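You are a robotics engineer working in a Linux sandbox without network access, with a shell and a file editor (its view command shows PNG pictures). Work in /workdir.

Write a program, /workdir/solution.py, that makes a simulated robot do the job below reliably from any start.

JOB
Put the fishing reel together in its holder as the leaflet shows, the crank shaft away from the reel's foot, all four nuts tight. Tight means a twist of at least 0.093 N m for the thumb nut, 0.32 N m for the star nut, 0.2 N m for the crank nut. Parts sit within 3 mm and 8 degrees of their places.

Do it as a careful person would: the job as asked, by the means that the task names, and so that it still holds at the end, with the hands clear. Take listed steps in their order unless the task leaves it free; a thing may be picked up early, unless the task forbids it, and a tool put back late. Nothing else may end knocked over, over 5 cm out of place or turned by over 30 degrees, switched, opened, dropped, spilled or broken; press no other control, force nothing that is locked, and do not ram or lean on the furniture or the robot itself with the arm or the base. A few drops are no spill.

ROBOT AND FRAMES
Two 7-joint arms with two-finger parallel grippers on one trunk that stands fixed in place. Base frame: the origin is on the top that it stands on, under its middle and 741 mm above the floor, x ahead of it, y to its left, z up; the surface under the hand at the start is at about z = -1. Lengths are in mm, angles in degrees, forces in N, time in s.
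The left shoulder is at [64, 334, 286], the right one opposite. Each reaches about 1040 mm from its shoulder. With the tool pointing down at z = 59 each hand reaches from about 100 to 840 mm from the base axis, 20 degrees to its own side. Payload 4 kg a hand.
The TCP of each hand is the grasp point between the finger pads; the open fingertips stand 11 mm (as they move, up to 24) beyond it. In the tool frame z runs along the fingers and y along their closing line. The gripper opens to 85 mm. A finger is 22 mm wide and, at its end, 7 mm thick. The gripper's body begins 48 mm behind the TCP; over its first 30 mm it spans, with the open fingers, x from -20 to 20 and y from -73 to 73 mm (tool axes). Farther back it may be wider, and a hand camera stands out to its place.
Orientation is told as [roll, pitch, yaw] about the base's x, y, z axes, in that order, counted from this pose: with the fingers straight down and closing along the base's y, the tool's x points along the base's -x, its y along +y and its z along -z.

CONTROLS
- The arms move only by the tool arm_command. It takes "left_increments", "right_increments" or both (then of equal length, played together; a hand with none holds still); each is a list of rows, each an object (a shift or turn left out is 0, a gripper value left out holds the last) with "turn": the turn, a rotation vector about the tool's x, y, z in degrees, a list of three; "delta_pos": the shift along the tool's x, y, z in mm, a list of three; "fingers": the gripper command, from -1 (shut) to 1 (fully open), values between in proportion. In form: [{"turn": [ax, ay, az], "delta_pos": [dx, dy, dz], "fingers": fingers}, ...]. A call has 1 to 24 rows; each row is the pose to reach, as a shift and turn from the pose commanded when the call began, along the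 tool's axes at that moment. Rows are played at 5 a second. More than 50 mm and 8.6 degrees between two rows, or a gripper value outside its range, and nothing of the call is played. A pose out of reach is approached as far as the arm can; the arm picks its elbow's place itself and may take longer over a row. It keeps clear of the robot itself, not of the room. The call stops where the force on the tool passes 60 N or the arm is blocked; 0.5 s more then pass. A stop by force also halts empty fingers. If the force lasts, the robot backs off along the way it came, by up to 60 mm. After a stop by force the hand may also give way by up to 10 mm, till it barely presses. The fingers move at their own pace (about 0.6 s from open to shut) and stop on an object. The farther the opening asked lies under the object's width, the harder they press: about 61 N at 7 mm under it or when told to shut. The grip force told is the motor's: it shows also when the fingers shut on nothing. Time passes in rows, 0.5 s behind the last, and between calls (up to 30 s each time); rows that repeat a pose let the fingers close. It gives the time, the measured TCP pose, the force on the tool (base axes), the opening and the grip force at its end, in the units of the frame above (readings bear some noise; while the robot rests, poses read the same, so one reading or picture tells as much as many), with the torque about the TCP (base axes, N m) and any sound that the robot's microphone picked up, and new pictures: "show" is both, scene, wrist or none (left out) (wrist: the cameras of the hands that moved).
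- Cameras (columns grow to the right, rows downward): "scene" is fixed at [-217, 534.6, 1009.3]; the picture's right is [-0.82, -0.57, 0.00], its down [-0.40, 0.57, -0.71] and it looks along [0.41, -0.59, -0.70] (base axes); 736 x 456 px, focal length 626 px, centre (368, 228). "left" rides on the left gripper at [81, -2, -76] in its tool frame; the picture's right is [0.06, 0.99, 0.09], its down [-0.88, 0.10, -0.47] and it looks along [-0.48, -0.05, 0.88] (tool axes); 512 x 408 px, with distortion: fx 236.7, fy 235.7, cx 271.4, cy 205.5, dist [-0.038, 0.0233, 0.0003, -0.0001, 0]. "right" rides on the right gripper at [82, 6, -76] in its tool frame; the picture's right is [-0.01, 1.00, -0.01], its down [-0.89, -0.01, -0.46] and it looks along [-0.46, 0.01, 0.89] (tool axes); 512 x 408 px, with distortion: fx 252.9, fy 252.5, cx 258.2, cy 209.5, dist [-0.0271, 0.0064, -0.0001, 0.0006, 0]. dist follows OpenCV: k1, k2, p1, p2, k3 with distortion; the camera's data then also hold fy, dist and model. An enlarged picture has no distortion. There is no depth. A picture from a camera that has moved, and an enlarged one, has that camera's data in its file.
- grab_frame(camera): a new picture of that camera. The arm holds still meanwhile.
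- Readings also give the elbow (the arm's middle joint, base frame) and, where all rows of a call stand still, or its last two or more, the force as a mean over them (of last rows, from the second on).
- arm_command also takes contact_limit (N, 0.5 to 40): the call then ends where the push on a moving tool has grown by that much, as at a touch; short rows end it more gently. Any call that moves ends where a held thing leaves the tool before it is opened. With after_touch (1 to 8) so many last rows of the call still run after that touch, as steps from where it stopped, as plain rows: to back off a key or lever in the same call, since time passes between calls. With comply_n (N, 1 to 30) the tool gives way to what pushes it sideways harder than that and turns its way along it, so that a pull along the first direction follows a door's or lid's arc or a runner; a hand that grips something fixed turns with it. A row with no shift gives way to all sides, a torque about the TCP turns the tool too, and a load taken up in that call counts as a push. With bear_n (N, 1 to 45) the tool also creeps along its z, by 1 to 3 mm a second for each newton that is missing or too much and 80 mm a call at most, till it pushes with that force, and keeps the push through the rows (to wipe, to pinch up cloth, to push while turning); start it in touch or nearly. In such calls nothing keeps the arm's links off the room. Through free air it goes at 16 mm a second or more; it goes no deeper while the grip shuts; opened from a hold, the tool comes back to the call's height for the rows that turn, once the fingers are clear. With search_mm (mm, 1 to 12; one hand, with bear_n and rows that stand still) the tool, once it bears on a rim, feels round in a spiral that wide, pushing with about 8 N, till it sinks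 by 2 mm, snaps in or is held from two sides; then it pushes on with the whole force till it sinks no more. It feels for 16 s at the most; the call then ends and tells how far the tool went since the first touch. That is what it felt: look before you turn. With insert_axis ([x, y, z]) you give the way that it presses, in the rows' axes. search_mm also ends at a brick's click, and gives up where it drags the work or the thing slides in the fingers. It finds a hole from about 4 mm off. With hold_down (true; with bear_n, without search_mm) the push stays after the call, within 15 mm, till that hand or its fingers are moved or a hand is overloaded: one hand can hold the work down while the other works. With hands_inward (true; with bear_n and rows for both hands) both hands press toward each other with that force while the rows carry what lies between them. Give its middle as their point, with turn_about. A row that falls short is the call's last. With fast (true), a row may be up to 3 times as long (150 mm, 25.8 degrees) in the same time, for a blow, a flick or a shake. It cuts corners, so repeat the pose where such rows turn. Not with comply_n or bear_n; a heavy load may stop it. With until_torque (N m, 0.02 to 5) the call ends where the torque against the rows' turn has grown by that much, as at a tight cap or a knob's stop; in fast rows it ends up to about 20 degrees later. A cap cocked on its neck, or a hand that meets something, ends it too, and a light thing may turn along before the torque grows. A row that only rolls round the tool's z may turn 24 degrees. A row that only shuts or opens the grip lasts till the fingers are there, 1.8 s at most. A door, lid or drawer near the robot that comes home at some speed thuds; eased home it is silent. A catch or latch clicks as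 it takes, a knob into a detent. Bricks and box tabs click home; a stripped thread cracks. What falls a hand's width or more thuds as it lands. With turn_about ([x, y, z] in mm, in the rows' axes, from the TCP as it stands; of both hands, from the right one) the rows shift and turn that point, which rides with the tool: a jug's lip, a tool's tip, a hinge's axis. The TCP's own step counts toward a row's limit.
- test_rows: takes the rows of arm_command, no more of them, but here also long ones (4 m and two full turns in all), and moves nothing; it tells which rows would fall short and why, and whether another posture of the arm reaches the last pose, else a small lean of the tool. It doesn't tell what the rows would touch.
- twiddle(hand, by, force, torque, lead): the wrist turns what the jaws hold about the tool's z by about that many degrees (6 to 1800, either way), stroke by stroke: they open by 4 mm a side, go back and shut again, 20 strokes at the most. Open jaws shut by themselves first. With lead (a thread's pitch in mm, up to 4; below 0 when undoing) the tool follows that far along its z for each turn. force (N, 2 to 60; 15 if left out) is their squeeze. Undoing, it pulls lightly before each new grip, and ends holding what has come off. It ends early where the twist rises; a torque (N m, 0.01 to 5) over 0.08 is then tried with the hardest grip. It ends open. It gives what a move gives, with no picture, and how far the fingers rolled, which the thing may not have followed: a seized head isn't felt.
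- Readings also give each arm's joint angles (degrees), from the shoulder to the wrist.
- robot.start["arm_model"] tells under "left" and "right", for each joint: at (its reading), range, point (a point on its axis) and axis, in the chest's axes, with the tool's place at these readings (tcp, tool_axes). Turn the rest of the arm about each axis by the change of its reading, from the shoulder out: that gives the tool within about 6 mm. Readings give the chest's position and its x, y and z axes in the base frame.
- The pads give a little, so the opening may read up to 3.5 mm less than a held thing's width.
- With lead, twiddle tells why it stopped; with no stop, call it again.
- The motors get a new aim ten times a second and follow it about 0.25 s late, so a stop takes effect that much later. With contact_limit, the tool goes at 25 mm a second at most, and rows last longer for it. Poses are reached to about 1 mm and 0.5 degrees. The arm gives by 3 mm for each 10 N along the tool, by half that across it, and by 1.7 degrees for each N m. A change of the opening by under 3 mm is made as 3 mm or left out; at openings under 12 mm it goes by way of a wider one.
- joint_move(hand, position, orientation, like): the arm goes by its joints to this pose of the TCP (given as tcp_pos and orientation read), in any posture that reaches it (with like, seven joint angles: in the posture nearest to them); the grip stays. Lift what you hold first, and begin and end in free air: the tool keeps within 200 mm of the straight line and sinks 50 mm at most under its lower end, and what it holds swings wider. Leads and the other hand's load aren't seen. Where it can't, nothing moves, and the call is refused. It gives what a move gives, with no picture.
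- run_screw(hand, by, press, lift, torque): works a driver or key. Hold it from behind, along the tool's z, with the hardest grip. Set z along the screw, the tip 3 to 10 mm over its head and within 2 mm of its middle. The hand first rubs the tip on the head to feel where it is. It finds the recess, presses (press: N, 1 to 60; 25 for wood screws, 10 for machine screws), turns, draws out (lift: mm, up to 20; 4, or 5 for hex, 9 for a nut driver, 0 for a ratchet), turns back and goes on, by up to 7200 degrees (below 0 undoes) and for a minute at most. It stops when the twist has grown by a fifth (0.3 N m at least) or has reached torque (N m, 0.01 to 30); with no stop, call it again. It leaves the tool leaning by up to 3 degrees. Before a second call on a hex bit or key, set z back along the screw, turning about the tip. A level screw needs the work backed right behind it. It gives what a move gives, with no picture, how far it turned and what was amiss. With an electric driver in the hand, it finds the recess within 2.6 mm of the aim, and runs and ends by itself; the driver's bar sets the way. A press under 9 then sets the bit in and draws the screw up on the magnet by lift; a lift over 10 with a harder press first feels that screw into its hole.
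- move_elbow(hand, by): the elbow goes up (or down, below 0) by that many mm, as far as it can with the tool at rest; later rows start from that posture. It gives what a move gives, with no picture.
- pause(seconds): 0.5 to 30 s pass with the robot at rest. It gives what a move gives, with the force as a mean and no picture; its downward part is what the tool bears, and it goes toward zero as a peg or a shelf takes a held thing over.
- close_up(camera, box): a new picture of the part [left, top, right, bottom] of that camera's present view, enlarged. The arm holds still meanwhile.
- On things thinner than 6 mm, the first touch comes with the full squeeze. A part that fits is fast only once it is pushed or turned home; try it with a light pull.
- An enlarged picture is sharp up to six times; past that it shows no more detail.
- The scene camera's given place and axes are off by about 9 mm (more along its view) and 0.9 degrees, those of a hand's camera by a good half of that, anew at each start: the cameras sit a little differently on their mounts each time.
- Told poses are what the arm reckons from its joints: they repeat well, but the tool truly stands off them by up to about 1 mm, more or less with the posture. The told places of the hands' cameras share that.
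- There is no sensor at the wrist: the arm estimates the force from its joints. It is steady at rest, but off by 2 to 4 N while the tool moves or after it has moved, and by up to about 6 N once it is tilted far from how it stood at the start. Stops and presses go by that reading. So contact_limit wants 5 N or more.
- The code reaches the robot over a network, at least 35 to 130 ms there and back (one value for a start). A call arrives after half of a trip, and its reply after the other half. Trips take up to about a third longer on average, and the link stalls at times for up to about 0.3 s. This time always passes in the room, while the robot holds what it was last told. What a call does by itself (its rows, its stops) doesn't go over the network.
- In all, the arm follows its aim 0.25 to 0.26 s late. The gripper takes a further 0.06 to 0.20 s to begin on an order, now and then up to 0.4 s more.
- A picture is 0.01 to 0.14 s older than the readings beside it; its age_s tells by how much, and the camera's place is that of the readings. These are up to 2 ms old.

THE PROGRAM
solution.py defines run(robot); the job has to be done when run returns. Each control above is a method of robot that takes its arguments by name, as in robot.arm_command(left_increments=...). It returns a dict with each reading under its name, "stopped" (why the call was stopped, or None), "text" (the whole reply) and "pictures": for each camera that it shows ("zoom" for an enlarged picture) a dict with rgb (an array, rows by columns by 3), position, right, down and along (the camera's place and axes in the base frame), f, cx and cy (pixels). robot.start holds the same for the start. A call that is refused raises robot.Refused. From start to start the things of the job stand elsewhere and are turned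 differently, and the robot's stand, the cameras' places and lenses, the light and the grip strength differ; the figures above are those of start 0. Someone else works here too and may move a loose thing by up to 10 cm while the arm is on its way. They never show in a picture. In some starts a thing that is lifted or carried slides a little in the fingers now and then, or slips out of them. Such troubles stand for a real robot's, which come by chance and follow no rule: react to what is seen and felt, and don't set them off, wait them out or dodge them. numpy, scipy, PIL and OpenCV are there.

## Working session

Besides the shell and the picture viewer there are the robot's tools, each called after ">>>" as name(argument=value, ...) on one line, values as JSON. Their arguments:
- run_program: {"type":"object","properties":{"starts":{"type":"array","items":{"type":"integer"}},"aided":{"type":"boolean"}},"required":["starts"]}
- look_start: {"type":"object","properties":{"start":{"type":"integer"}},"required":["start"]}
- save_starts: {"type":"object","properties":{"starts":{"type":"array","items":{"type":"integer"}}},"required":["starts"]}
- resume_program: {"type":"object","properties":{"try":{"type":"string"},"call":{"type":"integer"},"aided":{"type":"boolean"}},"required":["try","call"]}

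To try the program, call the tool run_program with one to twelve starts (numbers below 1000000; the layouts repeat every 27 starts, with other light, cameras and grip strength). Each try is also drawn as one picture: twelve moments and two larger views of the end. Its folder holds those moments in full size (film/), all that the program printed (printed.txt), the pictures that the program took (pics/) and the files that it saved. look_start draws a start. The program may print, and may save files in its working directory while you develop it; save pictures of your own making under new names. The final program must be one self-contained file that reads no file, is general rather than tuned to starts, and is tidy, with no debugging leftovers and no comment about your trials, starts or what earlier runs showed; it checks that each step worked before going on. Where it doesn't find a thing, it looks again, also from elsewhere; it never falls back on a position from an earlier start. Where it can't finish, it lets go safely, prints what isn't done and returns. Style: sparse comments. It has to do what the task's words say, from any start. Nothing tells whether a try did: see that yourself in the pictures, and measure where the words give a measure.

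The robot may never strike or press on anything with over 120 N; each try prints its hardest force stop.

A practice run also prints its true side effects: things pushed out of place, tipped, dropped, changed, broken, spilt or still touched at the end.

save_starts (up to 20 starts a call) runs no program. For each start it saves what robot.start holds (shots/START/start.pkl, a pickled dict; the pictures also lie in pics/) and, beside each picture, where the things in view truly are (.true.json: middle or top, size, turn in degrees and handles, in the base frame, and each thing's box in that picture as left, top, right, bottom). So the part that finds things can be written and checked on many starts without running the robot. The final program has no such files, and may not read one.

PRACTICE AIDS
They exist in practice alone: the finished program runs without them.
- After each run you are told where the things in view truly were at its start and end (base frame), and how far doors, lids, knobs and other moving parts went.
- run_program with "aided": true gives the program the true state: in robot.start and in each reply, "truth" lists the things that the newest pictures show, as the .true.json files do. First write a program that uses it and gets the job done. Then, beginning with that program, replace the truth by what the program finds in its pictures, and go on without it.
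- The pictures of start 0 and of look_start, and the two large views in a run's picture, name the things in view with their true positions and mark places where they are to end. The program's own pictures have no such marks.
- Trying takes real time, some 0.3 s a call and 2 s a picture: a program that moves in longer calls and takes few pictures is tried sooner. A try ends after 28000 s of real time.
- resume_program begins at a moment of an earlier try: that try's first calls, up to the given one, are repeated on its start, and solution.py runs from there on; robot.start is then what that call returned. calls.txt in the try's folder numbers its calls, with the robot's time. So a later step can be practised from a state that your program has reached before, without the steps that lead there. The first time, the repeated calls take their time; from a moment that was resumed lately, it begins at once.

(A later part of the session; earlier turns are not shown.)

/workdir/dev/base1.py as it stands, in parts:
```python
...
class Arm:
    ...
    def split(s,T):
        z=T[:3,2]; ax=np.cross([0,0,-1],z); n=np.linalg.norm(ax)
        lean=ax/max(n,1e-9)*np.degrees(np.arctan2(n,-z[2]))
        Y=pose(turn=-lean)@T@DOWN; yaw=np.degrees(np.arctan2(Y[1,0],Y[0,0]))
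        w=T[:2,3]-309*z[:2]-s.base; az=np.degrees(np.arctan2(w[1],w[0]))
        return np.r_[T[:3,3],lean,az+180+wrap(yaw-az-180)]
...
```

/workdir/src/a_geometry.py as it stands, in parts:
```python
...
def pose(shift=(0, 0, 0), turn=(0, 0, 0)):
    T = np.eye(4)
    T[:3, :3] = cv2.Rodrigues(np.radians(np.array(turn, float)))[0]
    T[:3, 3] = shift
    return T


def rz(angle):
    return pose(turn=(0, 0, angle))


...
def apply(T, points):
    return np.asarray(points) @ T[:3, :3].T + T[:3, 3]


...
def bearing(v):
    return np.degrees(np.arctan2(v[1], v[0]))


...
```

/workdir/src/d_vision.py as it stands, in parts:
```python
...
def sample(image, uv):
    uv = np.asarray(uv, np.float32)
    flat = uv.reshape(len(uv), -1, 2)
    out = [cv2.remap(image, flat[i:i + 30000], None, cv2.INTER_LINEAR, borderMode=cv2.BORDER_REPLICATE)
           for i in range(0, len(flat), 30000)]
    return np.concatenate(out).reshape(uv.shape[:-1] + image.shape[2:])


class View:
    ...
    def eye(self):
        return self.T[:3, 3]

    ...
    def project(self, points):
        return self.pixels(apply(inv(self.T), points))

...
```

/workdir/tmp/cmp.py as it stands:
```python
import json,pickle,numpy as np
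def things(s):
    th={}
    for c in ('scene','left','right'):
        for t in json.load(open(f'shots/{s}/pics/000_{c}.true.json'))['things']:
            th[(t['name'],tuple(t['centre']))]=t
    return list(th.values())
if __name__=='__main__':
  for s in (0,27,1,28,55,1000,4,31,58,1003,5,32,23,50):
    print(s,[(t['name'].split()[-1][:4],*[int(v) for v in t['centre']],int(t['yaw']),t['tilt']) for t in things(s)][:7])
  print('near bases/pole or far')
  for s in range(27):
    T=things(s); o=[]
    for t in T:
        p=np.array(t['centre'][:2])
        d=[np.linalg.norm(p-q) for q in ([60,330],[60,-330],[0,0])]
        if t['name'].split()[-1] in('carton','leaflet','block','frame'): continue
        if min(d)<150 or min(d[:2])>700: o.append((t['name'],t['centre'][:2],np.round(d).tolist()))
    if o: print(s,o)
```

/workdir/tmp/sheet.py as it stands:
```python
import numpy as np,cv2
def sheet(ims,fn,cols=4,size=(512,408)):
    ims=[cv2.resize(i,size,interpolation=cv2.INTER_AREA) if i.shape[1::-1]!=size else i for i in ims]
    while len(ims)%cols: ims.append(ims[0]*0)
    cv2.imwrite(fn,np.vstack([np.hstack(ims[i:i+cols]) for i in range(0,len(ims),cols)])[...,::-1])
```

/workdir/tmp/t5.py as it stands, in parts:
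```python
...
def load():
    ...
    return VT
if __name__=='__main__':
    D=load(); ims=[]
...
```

```bash
cd /workdir && sed -e 's/| stopped in row.*//' -e 's/: the force on the tool changed by as much.*/ TOUCH/' -e 's/; the commanded pose now.*//' -e 's/  */ /g' runs/014*/log.txt | awk '/== star/{f=1} f{print}' | grep -E '==|stroke|step|undone|>|down' | python3 -c "
import sys,re
for l in sys.stdin:
    if ' step ' in l:
        m=re.search(r'step (\d+) (\S+) \[.*?\] \[(.*?)\] \(\[.*?\], (\S+),',l); print('%s:%s/%s'%(m[1],m[3].split()[-1],m[4][:-2]),end=' ')
    elif 'stroke' in l: print(l[:l.rindex('[')])
    else: print(l[:150].rstrip())
"
```

```text
[461 559] == star nut [458.0, 4.0, 6.0]
[484 585] down 118 True [ 0.29 0.38 118.54 -0.27 -0.02 90.15] [0.1 2.4 0.4] [-0.39 0.02 -0.02] [ 69.3 31.4 21.6 94.7 -13.8 56.1 -99.8]
[485 587] down 103 True [ 0.53 -0.11 103.54 -0.35 -0.15 90.15] [0.3 2.4 1.3] [-0.36 0.12 0.06] [ 69. 32.5 21.1 95.9 -14.5 53.8 -99.3]
[486 589] > stopped in row 7 (left hand) TOUCH
[486 589] down 96 False [ 0.49 0.08 101.33 0.16 0.1 90.15] [1.4 1.1 2.2] [-0.11 0.2 0.1 ] [ 69.4 32.9 21.3 95.7 -14.1 53.9 -99.7]
[489 594] stroke True 220.5 [ 0.2 0. -0.3] [-3.2 1.4 -0.5] [-0.15 -0.25 -0.07] ([329.0, -62.0, 122.0], 136.0, 0) 
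[494 603] stroke True 440.74 [ 0.5 0. -0.2] [-3.9 2. 0.4] [-0.4 0.05 0.06] ([329.0, -62.0, 122.0], -84.0, 1) 
[499 615] stroke True 660.98 [-0.3 0.5 -1.7] [-5. 0.1 0. ] [ 0.02 0.08 -0.03] ([329.0, -61.0, 121.0], 55.0, 1) 
[504 625] stroke True 881.62 [ 0.5 0.2 -1.3] [-5.4 0.1 0.1] [-0.14 -0.28 0.07] ([329.0, -62.0, 120.0], -165.0, 1) 
[509 635] stroke True 1101.67 [ 0.2 0.3 -2.9] [-3.9 2.2 0. ] [-0.65 -0.05 -0.02] ([329.0, -61.0, 120.0], -25.0, 1) 
[514 645] stroke True 1321.71 [-0.1 0.2 -3.7] [-2.6 1. 0.3] [-0.34 0.27 0.02] ([329.0, -62.0, 119.0], 115.0, 1) 
[519 656] stroke True 1542.35 [ 0.7 -0.3 -4.6] [-4.3 0. 1.7] [-0.11 -0.05 -0.01] ([329.0, -62.0, 118.0], -105.0, 0) 
[524 667] stroke True 1762.59 [-0.2 -0.4 -5.4] [-4.2 -0.5 -0.8] [-0.17 -0.11 -0.05] ([329.0, -62.0, 117.0], 35.0, 0) 
[529 675] > stopped in row 2 (left hand): the torque grew by the amount asked; the commanded pose is now the measured one
[529 675] stroke False 1782.33 [ 0.4 0.2 -5.6] [-0.9 2.5 2.6] [-0.43 -0.11 -0.03] ([328.0, -62.0, 117.0], 16.0, 0) 
[534 680] > stopped in row 4 (left hand): the torque grew by the amount asked; the commanded pose is now the measured one
[534 680] stroke False 1831.27 [-0.1 0.6 -5.8] [-2.9 0.3 2.1] [-0.07 -0.12 0.02] ([328.0, -61.0, 117.0], -33.0, 0) 
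[539 688] stroke True 2051.42 [ 0.4 0.6 -6.7] [-4.3 0. 0.5] [-0.1 -0.09 0.09] ([328.0, -62.0, 116.0], 107.0, 0) 
[544 698] > stopped in row 7 (left hand): the torque grew by the amount asked; the commanded pose is now the measured one
[544 698] stroke False 2176.56 [ 0.3 -1.9 -6.6] [ 0.7 -3.3 0.1] [-0.33 -0.03 -0.32] ([328.0, -63.0, 116.0], -9.0, 0) 
[550 707] undone [-0.47 -0.16 -0.06] ([328.0, -62.0, 116.0], 52.0, 0)
5:-0.09/49 10:-0.01/44 15:-0.07/39 20:-0.06/34 25:-0.08/29 30:0.02/24 35:0.01/19 40:0.08/14 45:-0.01/9 50:-0.01/5 55:0.08/0 60:0.19/-5 65:0.13/-10 70:0.2/-15 75:0.33/-19 80:0.5/-24 85:0.42/-29 90:0.48/-33 95:0.79/-38 100:0.93/-42 105:1.03/-47 110:0.93/-52 115:0.49/-56 120:1.17/-61 125:1.32/-66 130:1.72/-70 135:0.86/-75 140:1.17/-80 145:1.46/-84 150:1.53/-88 155:1.6/-93 160:2.22/-97 165:1.93/-101 170:1.88/-105 175:2.36/-110 180:2.53/-114 185:2.19/-118 190:2.62/-120 195:2.44/-122 200:2.21/-123 205:2.12/-125 210:1.94/-126 215:1.86/-127 220:1.02/-126 [602 760] == crank [236.0, -224.0, 15.0]
[628 786] down 118 True [ 0.04 -0.24 117.32 0.08 0.27 0.25] [-0.2 1. 0.8] [-0.18 -0.08 -0.05] [61.6 30.9 8.7 94.2 -5. 54.9 41.7]
[629 788] down 109 True [ 0.25 -0.24 108.62 0.08 0.17 0.25] [-0.7 2.5 1.2] [-0.39 -0.12 -0.03] [61.5 31.6 8.5 94.9 -5.1 53.5 41.7]
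[630 790] > stopped in row 8 (left hand) TOUCH
[630 790] down 102 False [ -0. -0.35 105.92 0.08 0.27 0.25] [-0.3 2. 0.9] [-0.3 0.03 -0.02] [61.4 31.8 8.4 95.1 -5.1 53.1 41.7]
[634 794] == crank nut [530.0, 186.0, 8.0]
[660 821] down 123 True [ -0.04 -0.09 122.01 0.1 -0.32 11.25] [-1.4 1.4 -2.2] [-0.31 -0.26 -0.02] [ 86.5 37.8 49.7 93.9 -30.6 63.8 -84.8]
[661 821] down 123 True [ -0.03 0.22 123.41 -0.1 0.07 11.25] [-1.8 1.1 0.7] [-0.27 -0.21 -0.13] [ 86.3 38. 49.8 93.2 -30.4 64.6 -85.1]
[662 823] > stopped in row 6 (left hand) TOUCH
[662 823] down 116 False [ -0.04 0.41 121.91 -0.1 0.07 11.25] [-1.2 0.8 1.9] [-0.18 -0.22 -0.07] [ 86.3 38.1 49.6 93.4 -30.4 64.3 -85.1]
[665 829] stroke True 219.9 [ 0.5 0.3 -0.5] [-2. 1.3 1.2] [-0.37 -0.03 -0.06] ([328.0, -62.0, 145.0], 59.0, 0) 
[670 839] stroke True 440.25 [ 0.6 -0.1 -0.3] [-3.2 1.2 0.1] [-0.53 -0.17 -0.09] ([329.0, -62.0, 144.0], -161.0, 0) 
[675 851] stroke True 660.1 [ 0.4 0.4 -1.2] [-1.6 1.4 0. ] [-0.07 -0.19 -0.03] ([328.0, -62.0, 143.0], -21.0, 0) 
[680 860] stroke True 880.35 [ 1.2 0.2 -2.6] [-1.5 1.3 -0.9] [-0.36 -0.26 0.02] ([329.0, -62.0, 143.0], 119.0, 0) 
[685 870] stroke True 1100.1 [ 0.2 -0.3 -3.5] [ 0.9 1.3 -0.6] [-0.39 -0.23 0.11] ([328.0, -63.0, 142.0], -101.0, 0) 
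[690 881] stroke True 1320.25 [ 0.5 0.4 -4.1] [-5.5 1.3 0. ] [-0.54 -0.32 0.04] ([329.0, -62.0, 141.0], 39.0, 0) 
[695 890] stroke True 1540.1 [ 1.1 0.1 -5.2] [-2.6 0.6 0.9] [-0.46 -0.32 0.03] ([329.0, -63.0, 140.0], 179.0, 0) 
[700 900] stroke True 1760.35 [ 1. -0.1 -6.3] [-2.1 2. 0.3] [-0.31 -0.21 0.05] ([329.0, -63.0, 139.0], -41.0, 0) 
[705 910] stroke True 1980.4 [ 0.5 0.8 -5.9] [-3.6 0.9 1.4] [-0.48 -0.06 0. ] ([329.0, -61.0, 139.0], 98.0, 1) 
[710 917] > stopped in row 2 (left hand): the torque grew by the amount asked; the commanded pose is now the measured one
[710 917] stroke False 1991.85 [ 0.6 1.6 -7.5] [-0.5 2.1 0.1] [-0.07 0.02 0.09] ([327.0, -61.0, 138.0], 86.0, 0) 
[716 923] undone [-0.2 -0.06 -0.05] ([328.0, -61.0, 139.0], 147.0, 0)
5:-0.04/142 10:-0.12/137 15:-0.03/132 20:-0.12/127 25:-0.08/122 30:-0.09/117 35:-0.1/112 40:0.11/107 45:-0.02/102 50:-0.11/98 55:0.09/92 60:0.05/87 65:-0.03/82 70:0.01/77 75:-0.12/72 80:0.02/67 85:-0.08/62 90:-0.02/57 95:0.04/52 100:-0.04/47 105:0./42 110:-0.03/37 115:-0.01/32 120:-0.06/27 125:-0.06/22 130:-0.05/17 135:-0.01/12 140:0.08/7 145:-0.16/2 150:0.06/-3 155:0.05/-8 160:0.04/-13 165:0.04/-18 170:-0.08/-23 175:-0.03/-28 180:-0.02/-33 185:-0.16/-38 190:0.01/-43 195:0.02/-48 200:-0.03/-53 205:0.1/-58 210:-0.07/-63 215:0.13/-68 220:-0.12/-73 
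```

```bash
cd /workdir
cat > tmp/t20.py <<'E'
import sys; sys.path[:0]=['tmp','src']
from cmp import things
from c_parts import *
for s in range(27):
    T=things(s); o=[]
    big=[t for t in T if t['name'].split()[-1] in('carton','leaflet','block')]
    for t in T:
        if t in big or 'frame' in t['name']: continue
        for b in big:
            p=apply(inv(pose(b['centre'])@rz(b['yaw'])),t['centre']); d=norm(np.maximum(abs(p[:2])-np.array(b['size'][:2])/2,0))
            if d<(95 if b['name']!='spool block' else 25): o.append('%s~%s %d(h%d)'%(t['name'],b['name'].split()[-1],d,b['size'][2])+(' %s'%p[:2].round() if b['name']=='leaflet' else ''))
    print(s,len(T),[b['name'][:2] for b in big],o)
print([t for t in things(0) if t['name']=='leaflet'])
E
python3 tmp/t20.py
```

```text
0 16 ['sp'] []
1 16 ['le'] ['spacer pillar~leaflet 90(h265) [ 136. -187.]']
2 16 ['le'] ['line spool~leaflet 58(h265) [-260. -128.]', 'double crank~leaflet 62(h265) [-138. -159.]', 'thumb nut~leaflet 83(h265) [  72. -180.]']
3 16 ['fl', 'sp'] ['spacer pillar~carton 84(h100)']
4 16 ['fi', 'sp'] ['double crank~carton 51(h80)']
5 16 ['fi', 'le'] ['spacer pillar~leaflet 40(h265) [  77. -137.]', 'spacer pillar~leaflet 25(h265) [-193. -122.]', 'large gear~leaflet 51(h265) [-227. -145.]']
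6 16 ['sp'] []
7 16 ['sp', 'fi', 'le'] ['star nut~leaflet 59(h265) [  48. -156.]']
8 16 ['sp'] []
9 16 ['le'] ['spacer pillar~leaflet 81(h265) [ -23. -178.]', 'spacer pillar~leaflet 42(h265) [-202. -139.]', 'thumb nut~leaflet 39(h265) [ -14. -136.]']
10 16 ['sp', 'le'] ['spacer pillar~leaflet 60(h265) [ 181. -157.]', 'large gear~leaflet 77(h265) [ 141. -174.]', 'crank nut~leaflet 91(h265) [  20. -188.]']
11 16 ['le'] ['large gear~leaflet 51(h265) [-137. -148.]']
12 16 ['sp'] []
13 16 ['le', 'fi'] ['line spool~leaflet 89(h265) [ 137. -186.]']
14 16 ['le', 'sp'] ['spacer pillar~block 23(h26)', 'large gear~leaflet 90(h265) [-147. -187.]', 'double crank~leaflet 86(h265) [ -45. -183.]']
15 16 ['fi', 'le', 'sp'] ['spacer pillar~leaflet 57(h265) [  -2. -154.]', 'line spool~leaflet 66(h265) [-264. -135.]', 'thumb nut~leaflet 59(h265) [  -3. -156.]', 'thumb nut~leaflet 53(h265) [ -93. -150.]', 'crank nut~leaflet 80(h265) [ -70. -177.]']
16 16 ['sp', 'le'] ['spacer pillar~leaflet 94(h265) [-195. -191.]', 'spacer pillar~leaflet 80(h265) [ -29. -177.]', 'line spool~block 0(h26)', 'large gear~leaflet 58(h265) [ -10. -155.]', 'gear cover~leaflet 94(h265) [  94. -191.]']
17 16 ['sp'] []
18 16 ['sp', 'le'] ['spacer pillar~block 17(h26)', 'spacer pillar~leaflet 77(h265) [ -17. -174.]', 'star nut~leaflet 78(h265) [ 241. -169.]']
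19 16 ['le', 'sp'] ['spacer pillar~leaflet 77(h265) [ 157. -174.]', 'line spool~leaflet 82(h265) [ -69. -179.]', 'thumb nut~leaflet 74(h265) [  62. -171.]']
20 16 ['le', 'sp'] ['line spool~leaflet 61(h265) [-253. -141.]', 'thumb nut~leaflet 79(h265) [  52. -176.]', 'star nut~leaflet 74(h265) [-104. -171.]']
21 16 ['sp'] ['spacer pillar~block 0(h26)']
22 16 ['sp', 'fl'] []
23 16 ['le', 'sp'] ['spacer pillar~leaflet 36(h265) [ -50. -133.]', 'crank nut~leaflet 36(h265) [-245. -107.]']
24 16 ['sp'] []
25 16 ['le'] ['spacer pillar~leaflet 75(h265) [ 154. -172.]', 'spacer pillar~leaflet 58(h265) [ -56. -155.]', 'small gear~leaflet 59(h265) [ -54. -156.]', 'large gear~leaflet 68(h265) [   7. -165.]', 'double crank~leaflet 47(h265) [ 231. -139.]', 'star nut~leaflet 66(h265) [-123. -163.]']
26 16 ['sp', 'fl'] []
[]
```

```bash
cd /workdir && cat > tmp/t21.py <<'E'
import sys,pickle; sys.path[:0]=['tmp','src']
from cmp import things
from c_parts import *
np.set_printoptions(precision=0,suppress=True,linewidth=200)
for s in range(27):
    T=things(s); st=pickle.load(open(f'shots/{s}/start.pkl','rb'))
    f=[t for t in T if 'frame' in t['name']]; l=[t for t in T if 'leaflet'==t['name']]
    if f: F=pose(f[0]['centre'])@rz(f[0]['yaw'])
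    elif l: F=pose(l[0]['centre'])@rz(l[0]['yaw'])@pose([0,-335,0])
    else: print(s,'none'); continue
    B=inv(F); P=np.array([apply(B,t['centre'])[:2] for t in T if t['name'].split()[-1] not in('carton','leaflet')])
    I=lambda v:np.round(v).astype(int)
    print(s,'F' if f else 'L',I(F[:2,3]),int(bearing(F[:,1])),'bases',I(apply(B,[60,330,0])[:2]),I(apply(B,[60,-330,0])[:2]),'parts',I(P.min(0)),I(P.max(0)),'tcp',I(st['left_tcp_pos']),I(st['right_tcp_pos']),I(st['left_orientation'][2]),[(t['name'][:2],*I(apply(B,t['centre'])[:2]).tolist(),int(t['size'][2])) for t in T if t['name'].split()[-1] in('carton','leaflet')])
E
python3 tmp/t21.py
python3 - <<'E'
import sys; sys.path[:0]=['/workdir/tmp']
from sheet import *
sheet([cv2.imread(f'/workdir/shots/{s}/pics/000_scene.png')[...,::-1] for s in (1,4,5,7,11,14,15,24,25)],'/workdir/tmp/s.png',3,(600,372))
E
```

```text
0 F [ 322 -261] 0 bases [-591 -262] [  69 -262] parts [-318 -159] [251 164] tcp [459 -25 366] [ 416 -469  349] 0 []
1 F [299 -76] 44 bases [-458  110] [  17 -348] parts [-220 -253] [376 157] tcp [460  21 364] [ 473 -436  341] 0 [('le', -9, 336, 265)]
2 F [289  -7] 38 bases [-407   27] [ 114 -379] parts [-349 -180] [327 182] tcp [408 212 285] [ 447 -108  298] 0 [('le', 63, 328, 265)]
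3 F [372 -44] 1 bases [-379 -305] [ 281 -317] parts [-336 -161] [302 198] tcp [523 375 254] [ 441 -129  319] 0 [('fl', -423, 298, 100)]
4 none
5 L [ 291 -228] 6 bases [-579 -171] [  77 -240] parts [-311 -156] [296 213] tcp [451 -90 278] [ 450 -603  288] 0 [('fi', 499, 298, 80), ('le', 0, 335, 265)]
6 F [ 355 -215] 0 bases [-540 -304] [ 120 -293] parts [-337 -174] [348 165] tcp [369 -72 336] [ 415 -607  308] 0 []
7 L [ 256 -190] -6 bases [-497 -249] [ 160 -180] parts [-211 -169] [329 210] tcp [374 -40 281] [ 408 -547  336] 0 [('fi', 543, 329, 80), ('le', 0, 335, 265)]
8 F [434 188] -38 bases [ 125 -380] [638  35] parts [-342 -167] [270 194] tcp [495 386 287] [373 -49 312] 0 []
9 F [357 -43] 4 bases [-397 -263] [ 260 -321] parts [-383 -253] [328 176] tcp [460  -7 360] [ 360 -286  340] 0 [('le', -80, 312, 265)]
10 L [ 371 -170] 0 bases [-500 -311] [ 160 -311] parts [-192 -176] [485 178] tcp [460  -6 367] [ 422 -594  329] 0 [('le', 0, 335, 265)]
11 F [ 495 -231] 49 bases [-696  138] [-263 -360] parts [-182 -192] [409 177] tcp [458  34 367] [ 531 -445  312] 0 [('le', -42, 327, 265)]
12 F [378 225] -4 bases [ -83 -325] [ 576 -279] parts [-330 -235] [377 136] tcp [436 613 258] [374  39 262] 0 []
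13 F [365 -58] 1 bases [-393 -298] [ 267 -310] parts [-341 -247] [354 154] tcp [459  28 362] [ 424 -340  255] 0 [('le', -28, 314, 265), ('fi', 463, 317, 80)]
14 L [217  12] -42 bases [-125 -331] [358 119] parts [-344 -195] [273 152] tcp [515 393 259] [372 -57 340] 0 [('le', 0, 335, 265)]
15 L [ 279 -310] -4 bases [-623 -263] [  36 -217] parts [-301 -214] [366 200] tcp [457 -49 365] [ 458 -598  264] 0 [('fi', 459, 368, 80), ('le', 0, 335, 265)]
16 L [ 311 -245] 7 bases [-601 -180] [  54 -260] parts [-235 -200] [313 180] tcp [373 -50 262] [ 398 -469  336] 0 [('le', 0, 335, 265)]
17 F [357 -64] -1 bases [-383 -311] [ 276 -288] parts [-312 -234] [334 164] tcp [446 115 267] [ 360 -286  332] 0 []
18 F [372 210] -5 bases [ -92 -321] [ 565 -264] parts [-358 -205] [276 174] tcp [432 330 284] [376 -17 258] 0 [('le', -84, 347, 265)]
19 L [367 150] -46 bases [ 101 -341] [552 142] parts [-246 -236] [335 233] tcp [428 335 314] [452 -82 333] 0 [('le', 0, 335, 265)]
20 F [379 100] -49 bases [  90 -383] [523 115] parts [-225 -253] [209 188] tcp [414 352 297] [455 -63 287] 0 [('le', 46, 334, 265)]
21 F [358 149] 24 bases [-287 -199] [ 316 -467] parts [-322 -259] [294 243] tcp [458 294 359] [372 -56 353] 0 []
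22 none
23 L [274  34] -42 bases [ -70 -358] [413  92] parts [-454 -226] [202 228] tcp [496 223 316] [ 442 -125  265] 0 [('le', 0, 335, 265)]
24 F [324 172] -3 bases [-144 -272] [ 515 -237] parts [-305 -291] [355 181] tcp [414 353 342] [376 -12 268] 0 []
25 F [322 -96] 41 bases [-493   82] [   5 -351] parts [-197 -201] [322 173] tcp [424 177 336] [ 460 -292  297] 0 [('le', -61, 315, 265)]
26 none
```

View /workdir/tmp/s.png

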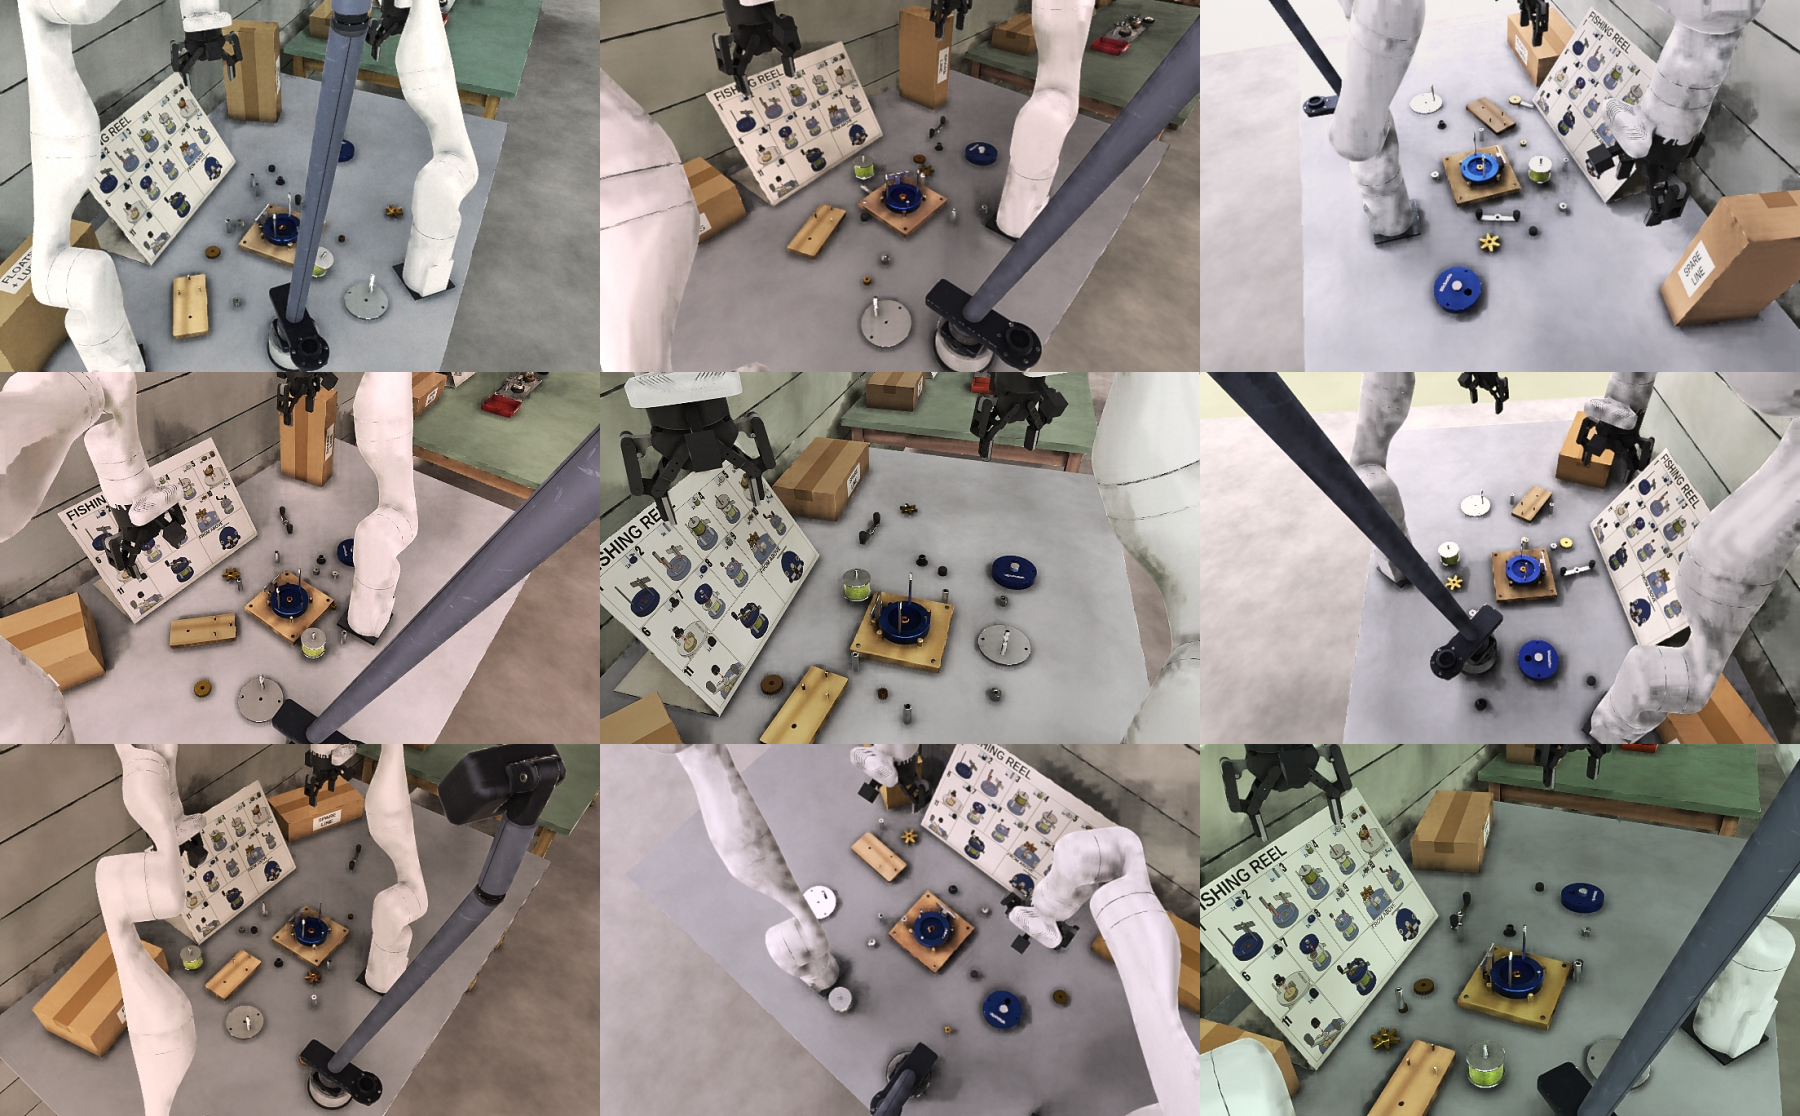

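```bash
cd /workdir && df -h . | tail -1; du -sh runs; cat tmp/dv.py | head -40; sed -n 1,25p tmp/t5.py; ls runs/011*/pics | head -4; python3 - <<'E'
import pickle
for n in (44,17,9):
    d=pickle.load(open(f'/workdir/tmp/geo{n}.pkl','rb')); 
    print(n,type(d),len(d))
st=pickle.load(open('/workdir/shots/0/start.pkl','rb')); print(st['arm_model']['left']['range'], st['arm_model']['left']['point'])
E
```

```text
/dev/vda        252G  2.2G   80G   3% /
462M	runs
import sys,pickle; sys.path[:0]=['/workdir/src','/workdir/tmp']
from d_vision import *
from sheet import sheet
np.set_printoptions(precision=2,suppress=True,linewidth=170)
def draw(view,items,k=2,gamma=1.):
    im=cv2.resize((255*(view.rgb/255.)**gamma).astype('u1'),None,fx=k,fy=k,interpolation=cv2.INTER_CUBIC)
    for (shape,T),col in zip(items,[(255,0,0),(0,255,0),(255,0,255),(0,255,255)]*5):
        for u,v in visible_edges(view,shape,T,6)[1]:
            cv2.circle(im,(int(((u+.5)*k-.5)*16),int(((v+.5)*k-.5)*16)),14,col,-1,cv2.LINE_AA,4)
    return im
def ortho(view,T,z,half,s):
    g=(np.arange(int(2*half*s))+.5)/s-half
    X,Y=np.meshgrid(g,-g)
    return sample(view.rgb,view.project(apply(T,np.stack([X,Y,X*0+z],-1))))
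from scipy.ndimage import maximum_filter
def grads(v):
    if not hasattr(v,'gx'):
        v.gx=cv2.Sobel(v.smooth,-1,1,0,ksize=1)/2; v.gy=cv2.Sobel(v.smooth,-1,0,1,ksize=1)/2
    return v.gx,v.gy
def evidence(v,P,tan):
    """thin edge evidence at 3D points P (...,3) with tangents"""
    gx,gy=grads(v); uv=v.project(P); t=unit(v.project(P+.1*tan)-uv); n=(t[...,::-1]*[1,-1]).astype('f4')
    g=[norm(sample(gx,uv+k*n)*n[...,:1]+sample(gy,uv+k*n)*n[...,1:],axis=-1) for k in (-1.2,0,1.2)]
    return np.maximum(g[1]-np.maximum(g[0],g[2]),0)/(g[1]+4*v.grain)*v.inside(uv)*3
def peaks(M,a,b,n=10):
    M=cv2.GaussianBlur(M,(0,0),.8)
    i,j=np.nonzero((M==maximum_filter(M,7))); o=np.argsort(-M[i,j])[:n]
    return ' '.join(f'({a[j[k]]:.2f},{b[i[k]]:.2f}):{M[i[k],j[k]]:.2f}' for k in o)
def ringmap(VT,at,rr,zz,step=.05,n=8,na=48):
    r=np.arange(*rr,step); z=np.arange(*zz,step*1.5); M=np.zeros((len(z),len(r)))
    for q,(v,T) in enumerate(VT):
        out=heading(np.arange(na)*360/na+q*3.3); tan=(out[:,[1,0,2]]*[-1,1,0])@T[:3,:3].T
        P=np.array([*at,0])+r[None,:,None,None]*out+z[:,None,None,None]*Z
        M+=evidence(v,apply(T,P.reshape(-1,na,3)),tan).mean(-1).reshape(M.shape)/len(VT)
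    return peaks(M,r,z,n)
def linemap(VT,axis,span,aa,bb,step=.05,n=6):
    """lines along axis; the two other coordinates are searched"""
    a=np.arange(*aa,step); b=np.arange(*bb,step); M=np.zeros((len(b),len(a))); e=np.eye(3); o=[k for k in range(3) if k!=axis]
    for v,T in VT:
        P=a[None,:,None,None]*e[o[0]]+b[:,None,None,None]*e[o[1]]+np.linspace(*span,8)[:,None]*e[axis]
from dv import *
from c_parts import *
import os
def load():
    D={}
    for st in (44,17,9):
        o=pickle.load(open(f'tmp/geo{st}.pkl','rb'))
        fr=[t for t in o['truth'] if t['name']=='reel frame'][0]
        T0=pose(fr['centre'])@rz(fr['yaw'])@pose([0,-5,-48])
        for arm in ('left','right'):
            fn=f'tmp/cb{st}{arm}.pkl'
            if not os.path.exists(fn):
                V=[View(p) for p in o['pics'] if p['tag']=='reel frame' and p['arm']==arm]
                def placing(x): return [v.told@inv(pose(x[6:9],x[9:12]))@inv(v.told)@nudge(T0,x) for v in V]
                x,sd,q=fit([(v,SHAPES['reel frame']) for v in V],placing,[1,1,.05,.2,.2,1,5,5,5,.5,.5,.5],(14,10,8,5,3,2,1,1)); print(x,q)
                pickle.dump(pose(x[6:9],x[9:12]),open(fn,'wb'))
            C=pickle.load(open(fn,'rb'))
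            for p in o['pics']:
                if p['arm']==arm:
                    v=View(p,C); v.p=p
                    if 'truth' in p and norm(p['T'][:2,3]-p['truth']['centre'][:2])>8: continue
                    D.setdefault(p['tag'],{}).setdefault((st,arm),[]).append(v)
    return D
def fitted(D,name):
    S=SHAPES[name]; VT=[]
000_left.json
000_left.png
000_right.json
000_right.png
44 <class 'dict'> 2
17 <class 'dict'> 2
9 <class 'dict'> 2
[[-175.0, 175.0], [-126.0, 126.0], [-175.0, 175.0], [2.0, 145.0], [-175.0, 175.0], [-117.0, 117.0], [-175.0, 175.0]] [[60.0, 330.0, -128.3], [63.6, 334.0, 0.0], [150.4, 265.4, 179.1], [228.8, 187.3, 358.1], [380.0, 45.3, 379.1], [458.9, -24.6, 389.7], [458.9, -24.9, 222.2]]
```

```bash
cd /workdir && cat > tmp/t22.py <<'E'
from t5 import *
D=load(); print({k:sum(len(v) for v in d.values()) for k,d in D.items()})
ims=[]
for tag in ('mast','leaflet','spool block','hand'):
    for k,V in D.get(tag,{}).items():
        for v in V[:5]:
            im=(255*(v.rgb/255.)**.6).astype('u1').copy(); cv2.putText(im,f'{len(ims)} {tag} {k[0]} {v.eye.round()}',(4,20),0,.6,(255,0,0),2); ims.append(im)
sheet(ims[:20],'tmp/s.png',5,(380,303))
E
python3 tmp/t22.py
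```

```text
{'reel frame': 54, 'finger': 54, 'spacer pillar': 24, 'bridge plate': 8, 'thumb nut': 20, 'star nut': 12, 'crank nut': 12, 'base': 3, 'mast': 6, 'line spool': 12, 'small gear': 8, 'large gear': 8, 'drag collar': 8, 'gear cover': 8, 'double crank': 12, 'fishing line carton': 4, 'hand': 12, 'spool block': 4}
```

View /workdir/tmp/s.png

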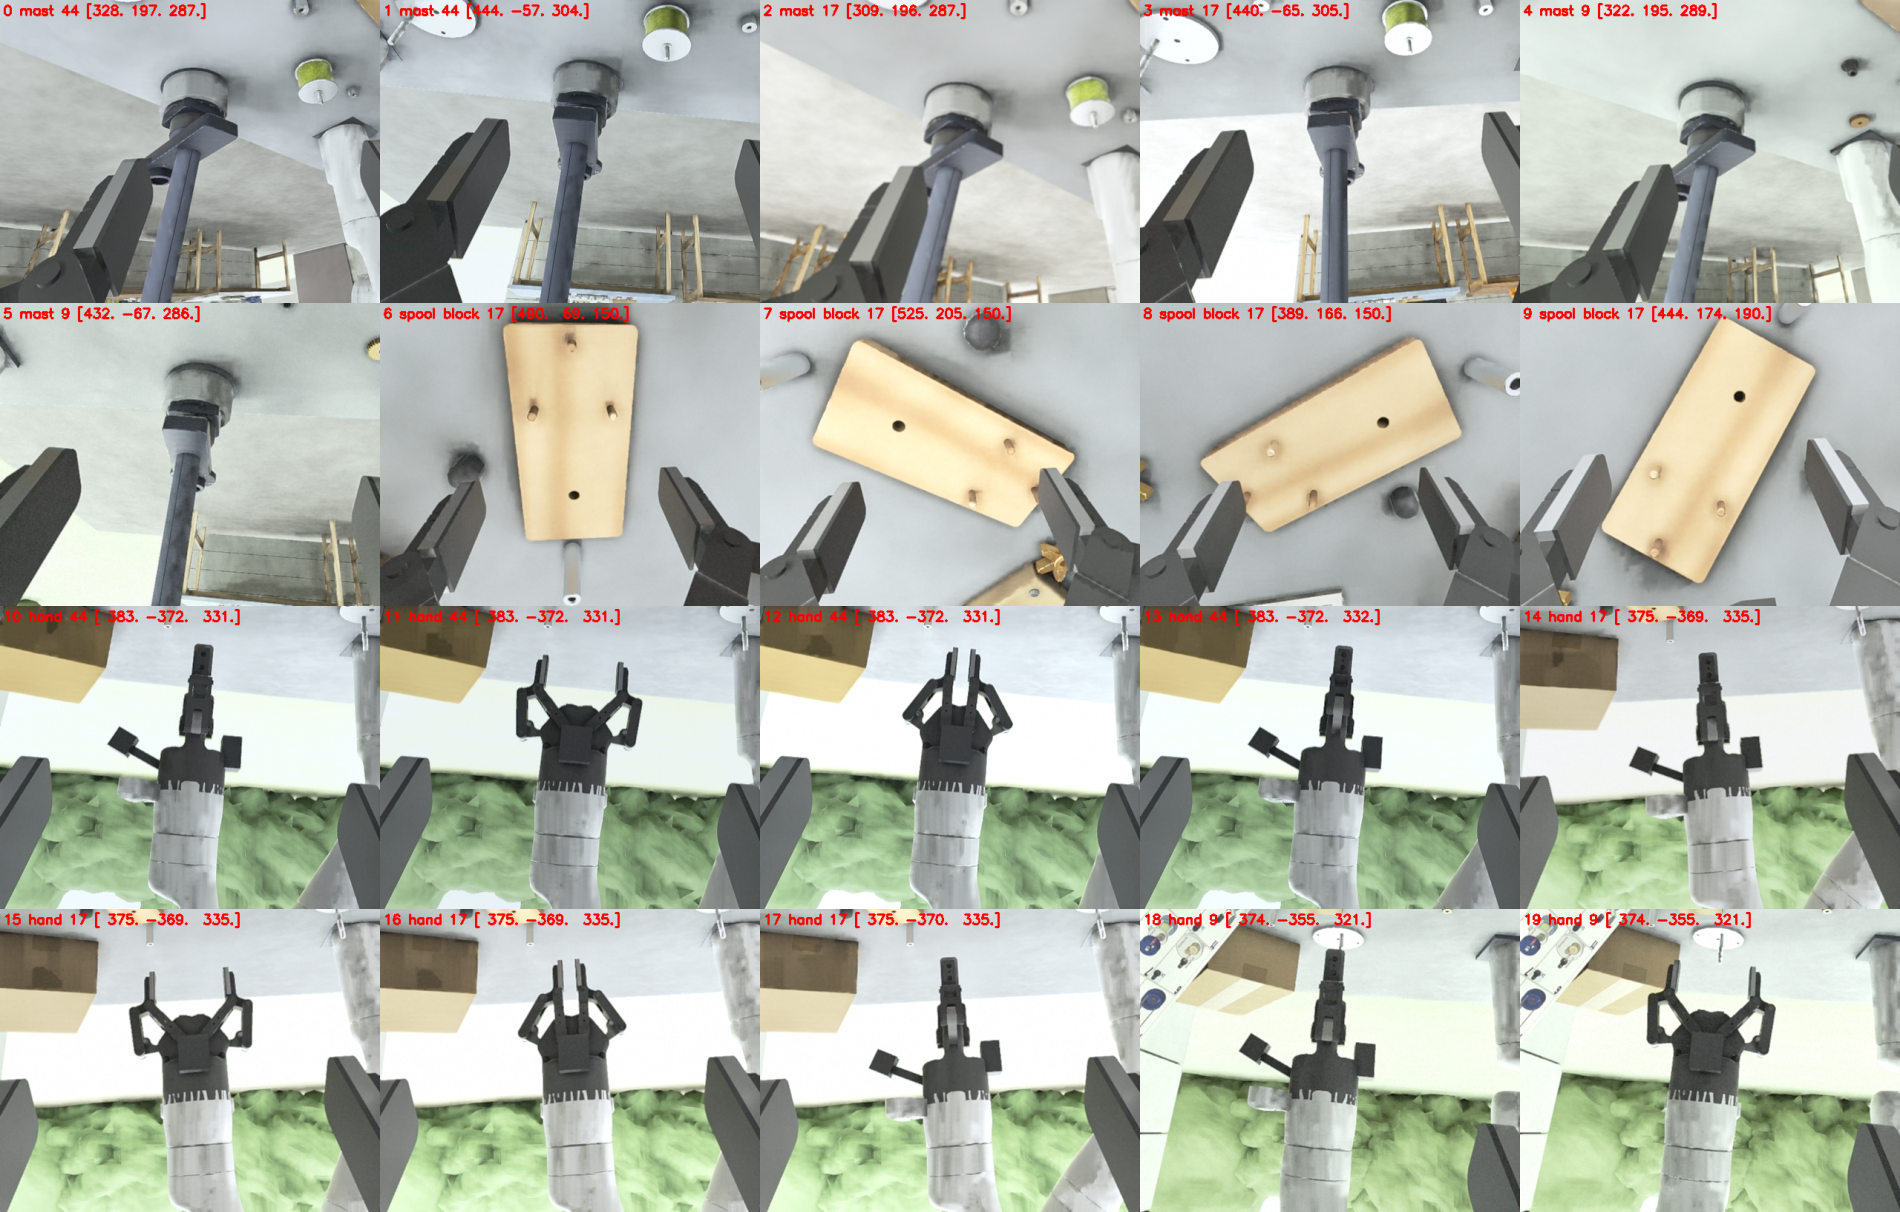

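```bash
cd /workdir && grep -n "hand'" -B3 -A3 runs/007_start17/solution.py | tail -22 | cut -c1-220; cat > tmp/t23.py <<'E'
from t5 import *
D=load()
v=D['hand'][(17,'right')][0]; print([k for k in v.p])
E
python3 tmp/t23.py
```

```text
86-    R.go(tool([330,-60,260],180,-25),hold=2); keep('mast',R.shot([0,0,100],200))
87-    R.go(tool([380,-250,330],90,-45),hold=2)
88-    for y,w in ((180,85),(270,85),(270,15),(180,15)):
89:        L.go(tool([380,120,150],y),w,hold=2); keep('hand',R.shot([380,120,250],170)); out[-1]['other']=L.T
90-    keep('base',L.shot([60,330,150],220))
91-    L.go(tool([250,120,250],225,-25),85,hold=2); keep('mast',L.shot([0,0,100],200))
92-    pickle.dump(dict(pics=out,truth=T),open('geo.pkl','wb'))
['position', 'right', 'down', 'along', 'f', 'cx', 'cy', 'age_s', 'rgb', 'arm', 'T', 'width', 'q', 'mount', 'tag', 'other']
```

```bash
cd /workdir && cat > tmp/t23.py <<'E'
from t5 import *
D=load()
def plane(v,o,a,b,ar,br,s=2,g=20,gamma=.55):
    A=np.arange(*ar,1/s); B=np.arange(*br,1/s)[::-1]
    P=np.array(o)+A[None,:,None]*np.array(a)+B[:,None,None]*np.array(b)
    im=(255*(sample(v.rgb,v.project(P))/255.)**gamma).astype('u1'); ov=im.copy()
    for x in range(ar[0],ar[1],g): cv2.line(ov,(int((x-ar[0])*s),0),(int((x-ar[0])*s),9999),(255,0,0),1)
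    for y in range(br[0],br[1],g): cv2.line(ov,(0,int((br[1]-y)*s)),(9999,int((br[1]-y)*s)),(255,0,0),1)
    im=cv2.addWeighted(im,.7,ov,.3,0)
    for x in range(ar[0],ar[1],2*g): cv2.putText(im,str(x),(int((x-ar[0])*s),12),0,.42,(0,0,255),1)
    for y in range(br[0],br[1],g): cv2.putText(im,str(y),(0,int((br[1]-y)*s)),0,.42,(0,0,255),1)
    return im
if __name__=='__main__':
  V=D['hand'][(17,'right')]; ims=[]
  for v,k in zip(V[:3],(0,1,1)):
    T=v.p['other']; ims.append(plane(v,T[:3,3],T[:3,k],-T[:3,2],(-140,140),(-40,240)))
  M=[v for k,V in D['mast'].items() for v in V]
  ims.append(plane(M[3],[0,0,0],[0,1,0],Z,(-140,140),(-40,240)))
  ims.append(plane(M[0],[0,25,0],[1,0,0],Z,(-160,120),(-40,240)))
  v=list(D['spool block'].values())[0][1]; t=v.p['truth']; T=pose(t['centre'])@rz(t['yaw'])
  ims.append(plane(v,T[:3,3]+3*Z,T[:3,0],T[:3,1],(-80,80),(-80,80),3.5,10))
  sheet(ims,'tmp/s.png',3,(560,560))
E
python3 tmp/t23.py
```

```text
(no output)
```

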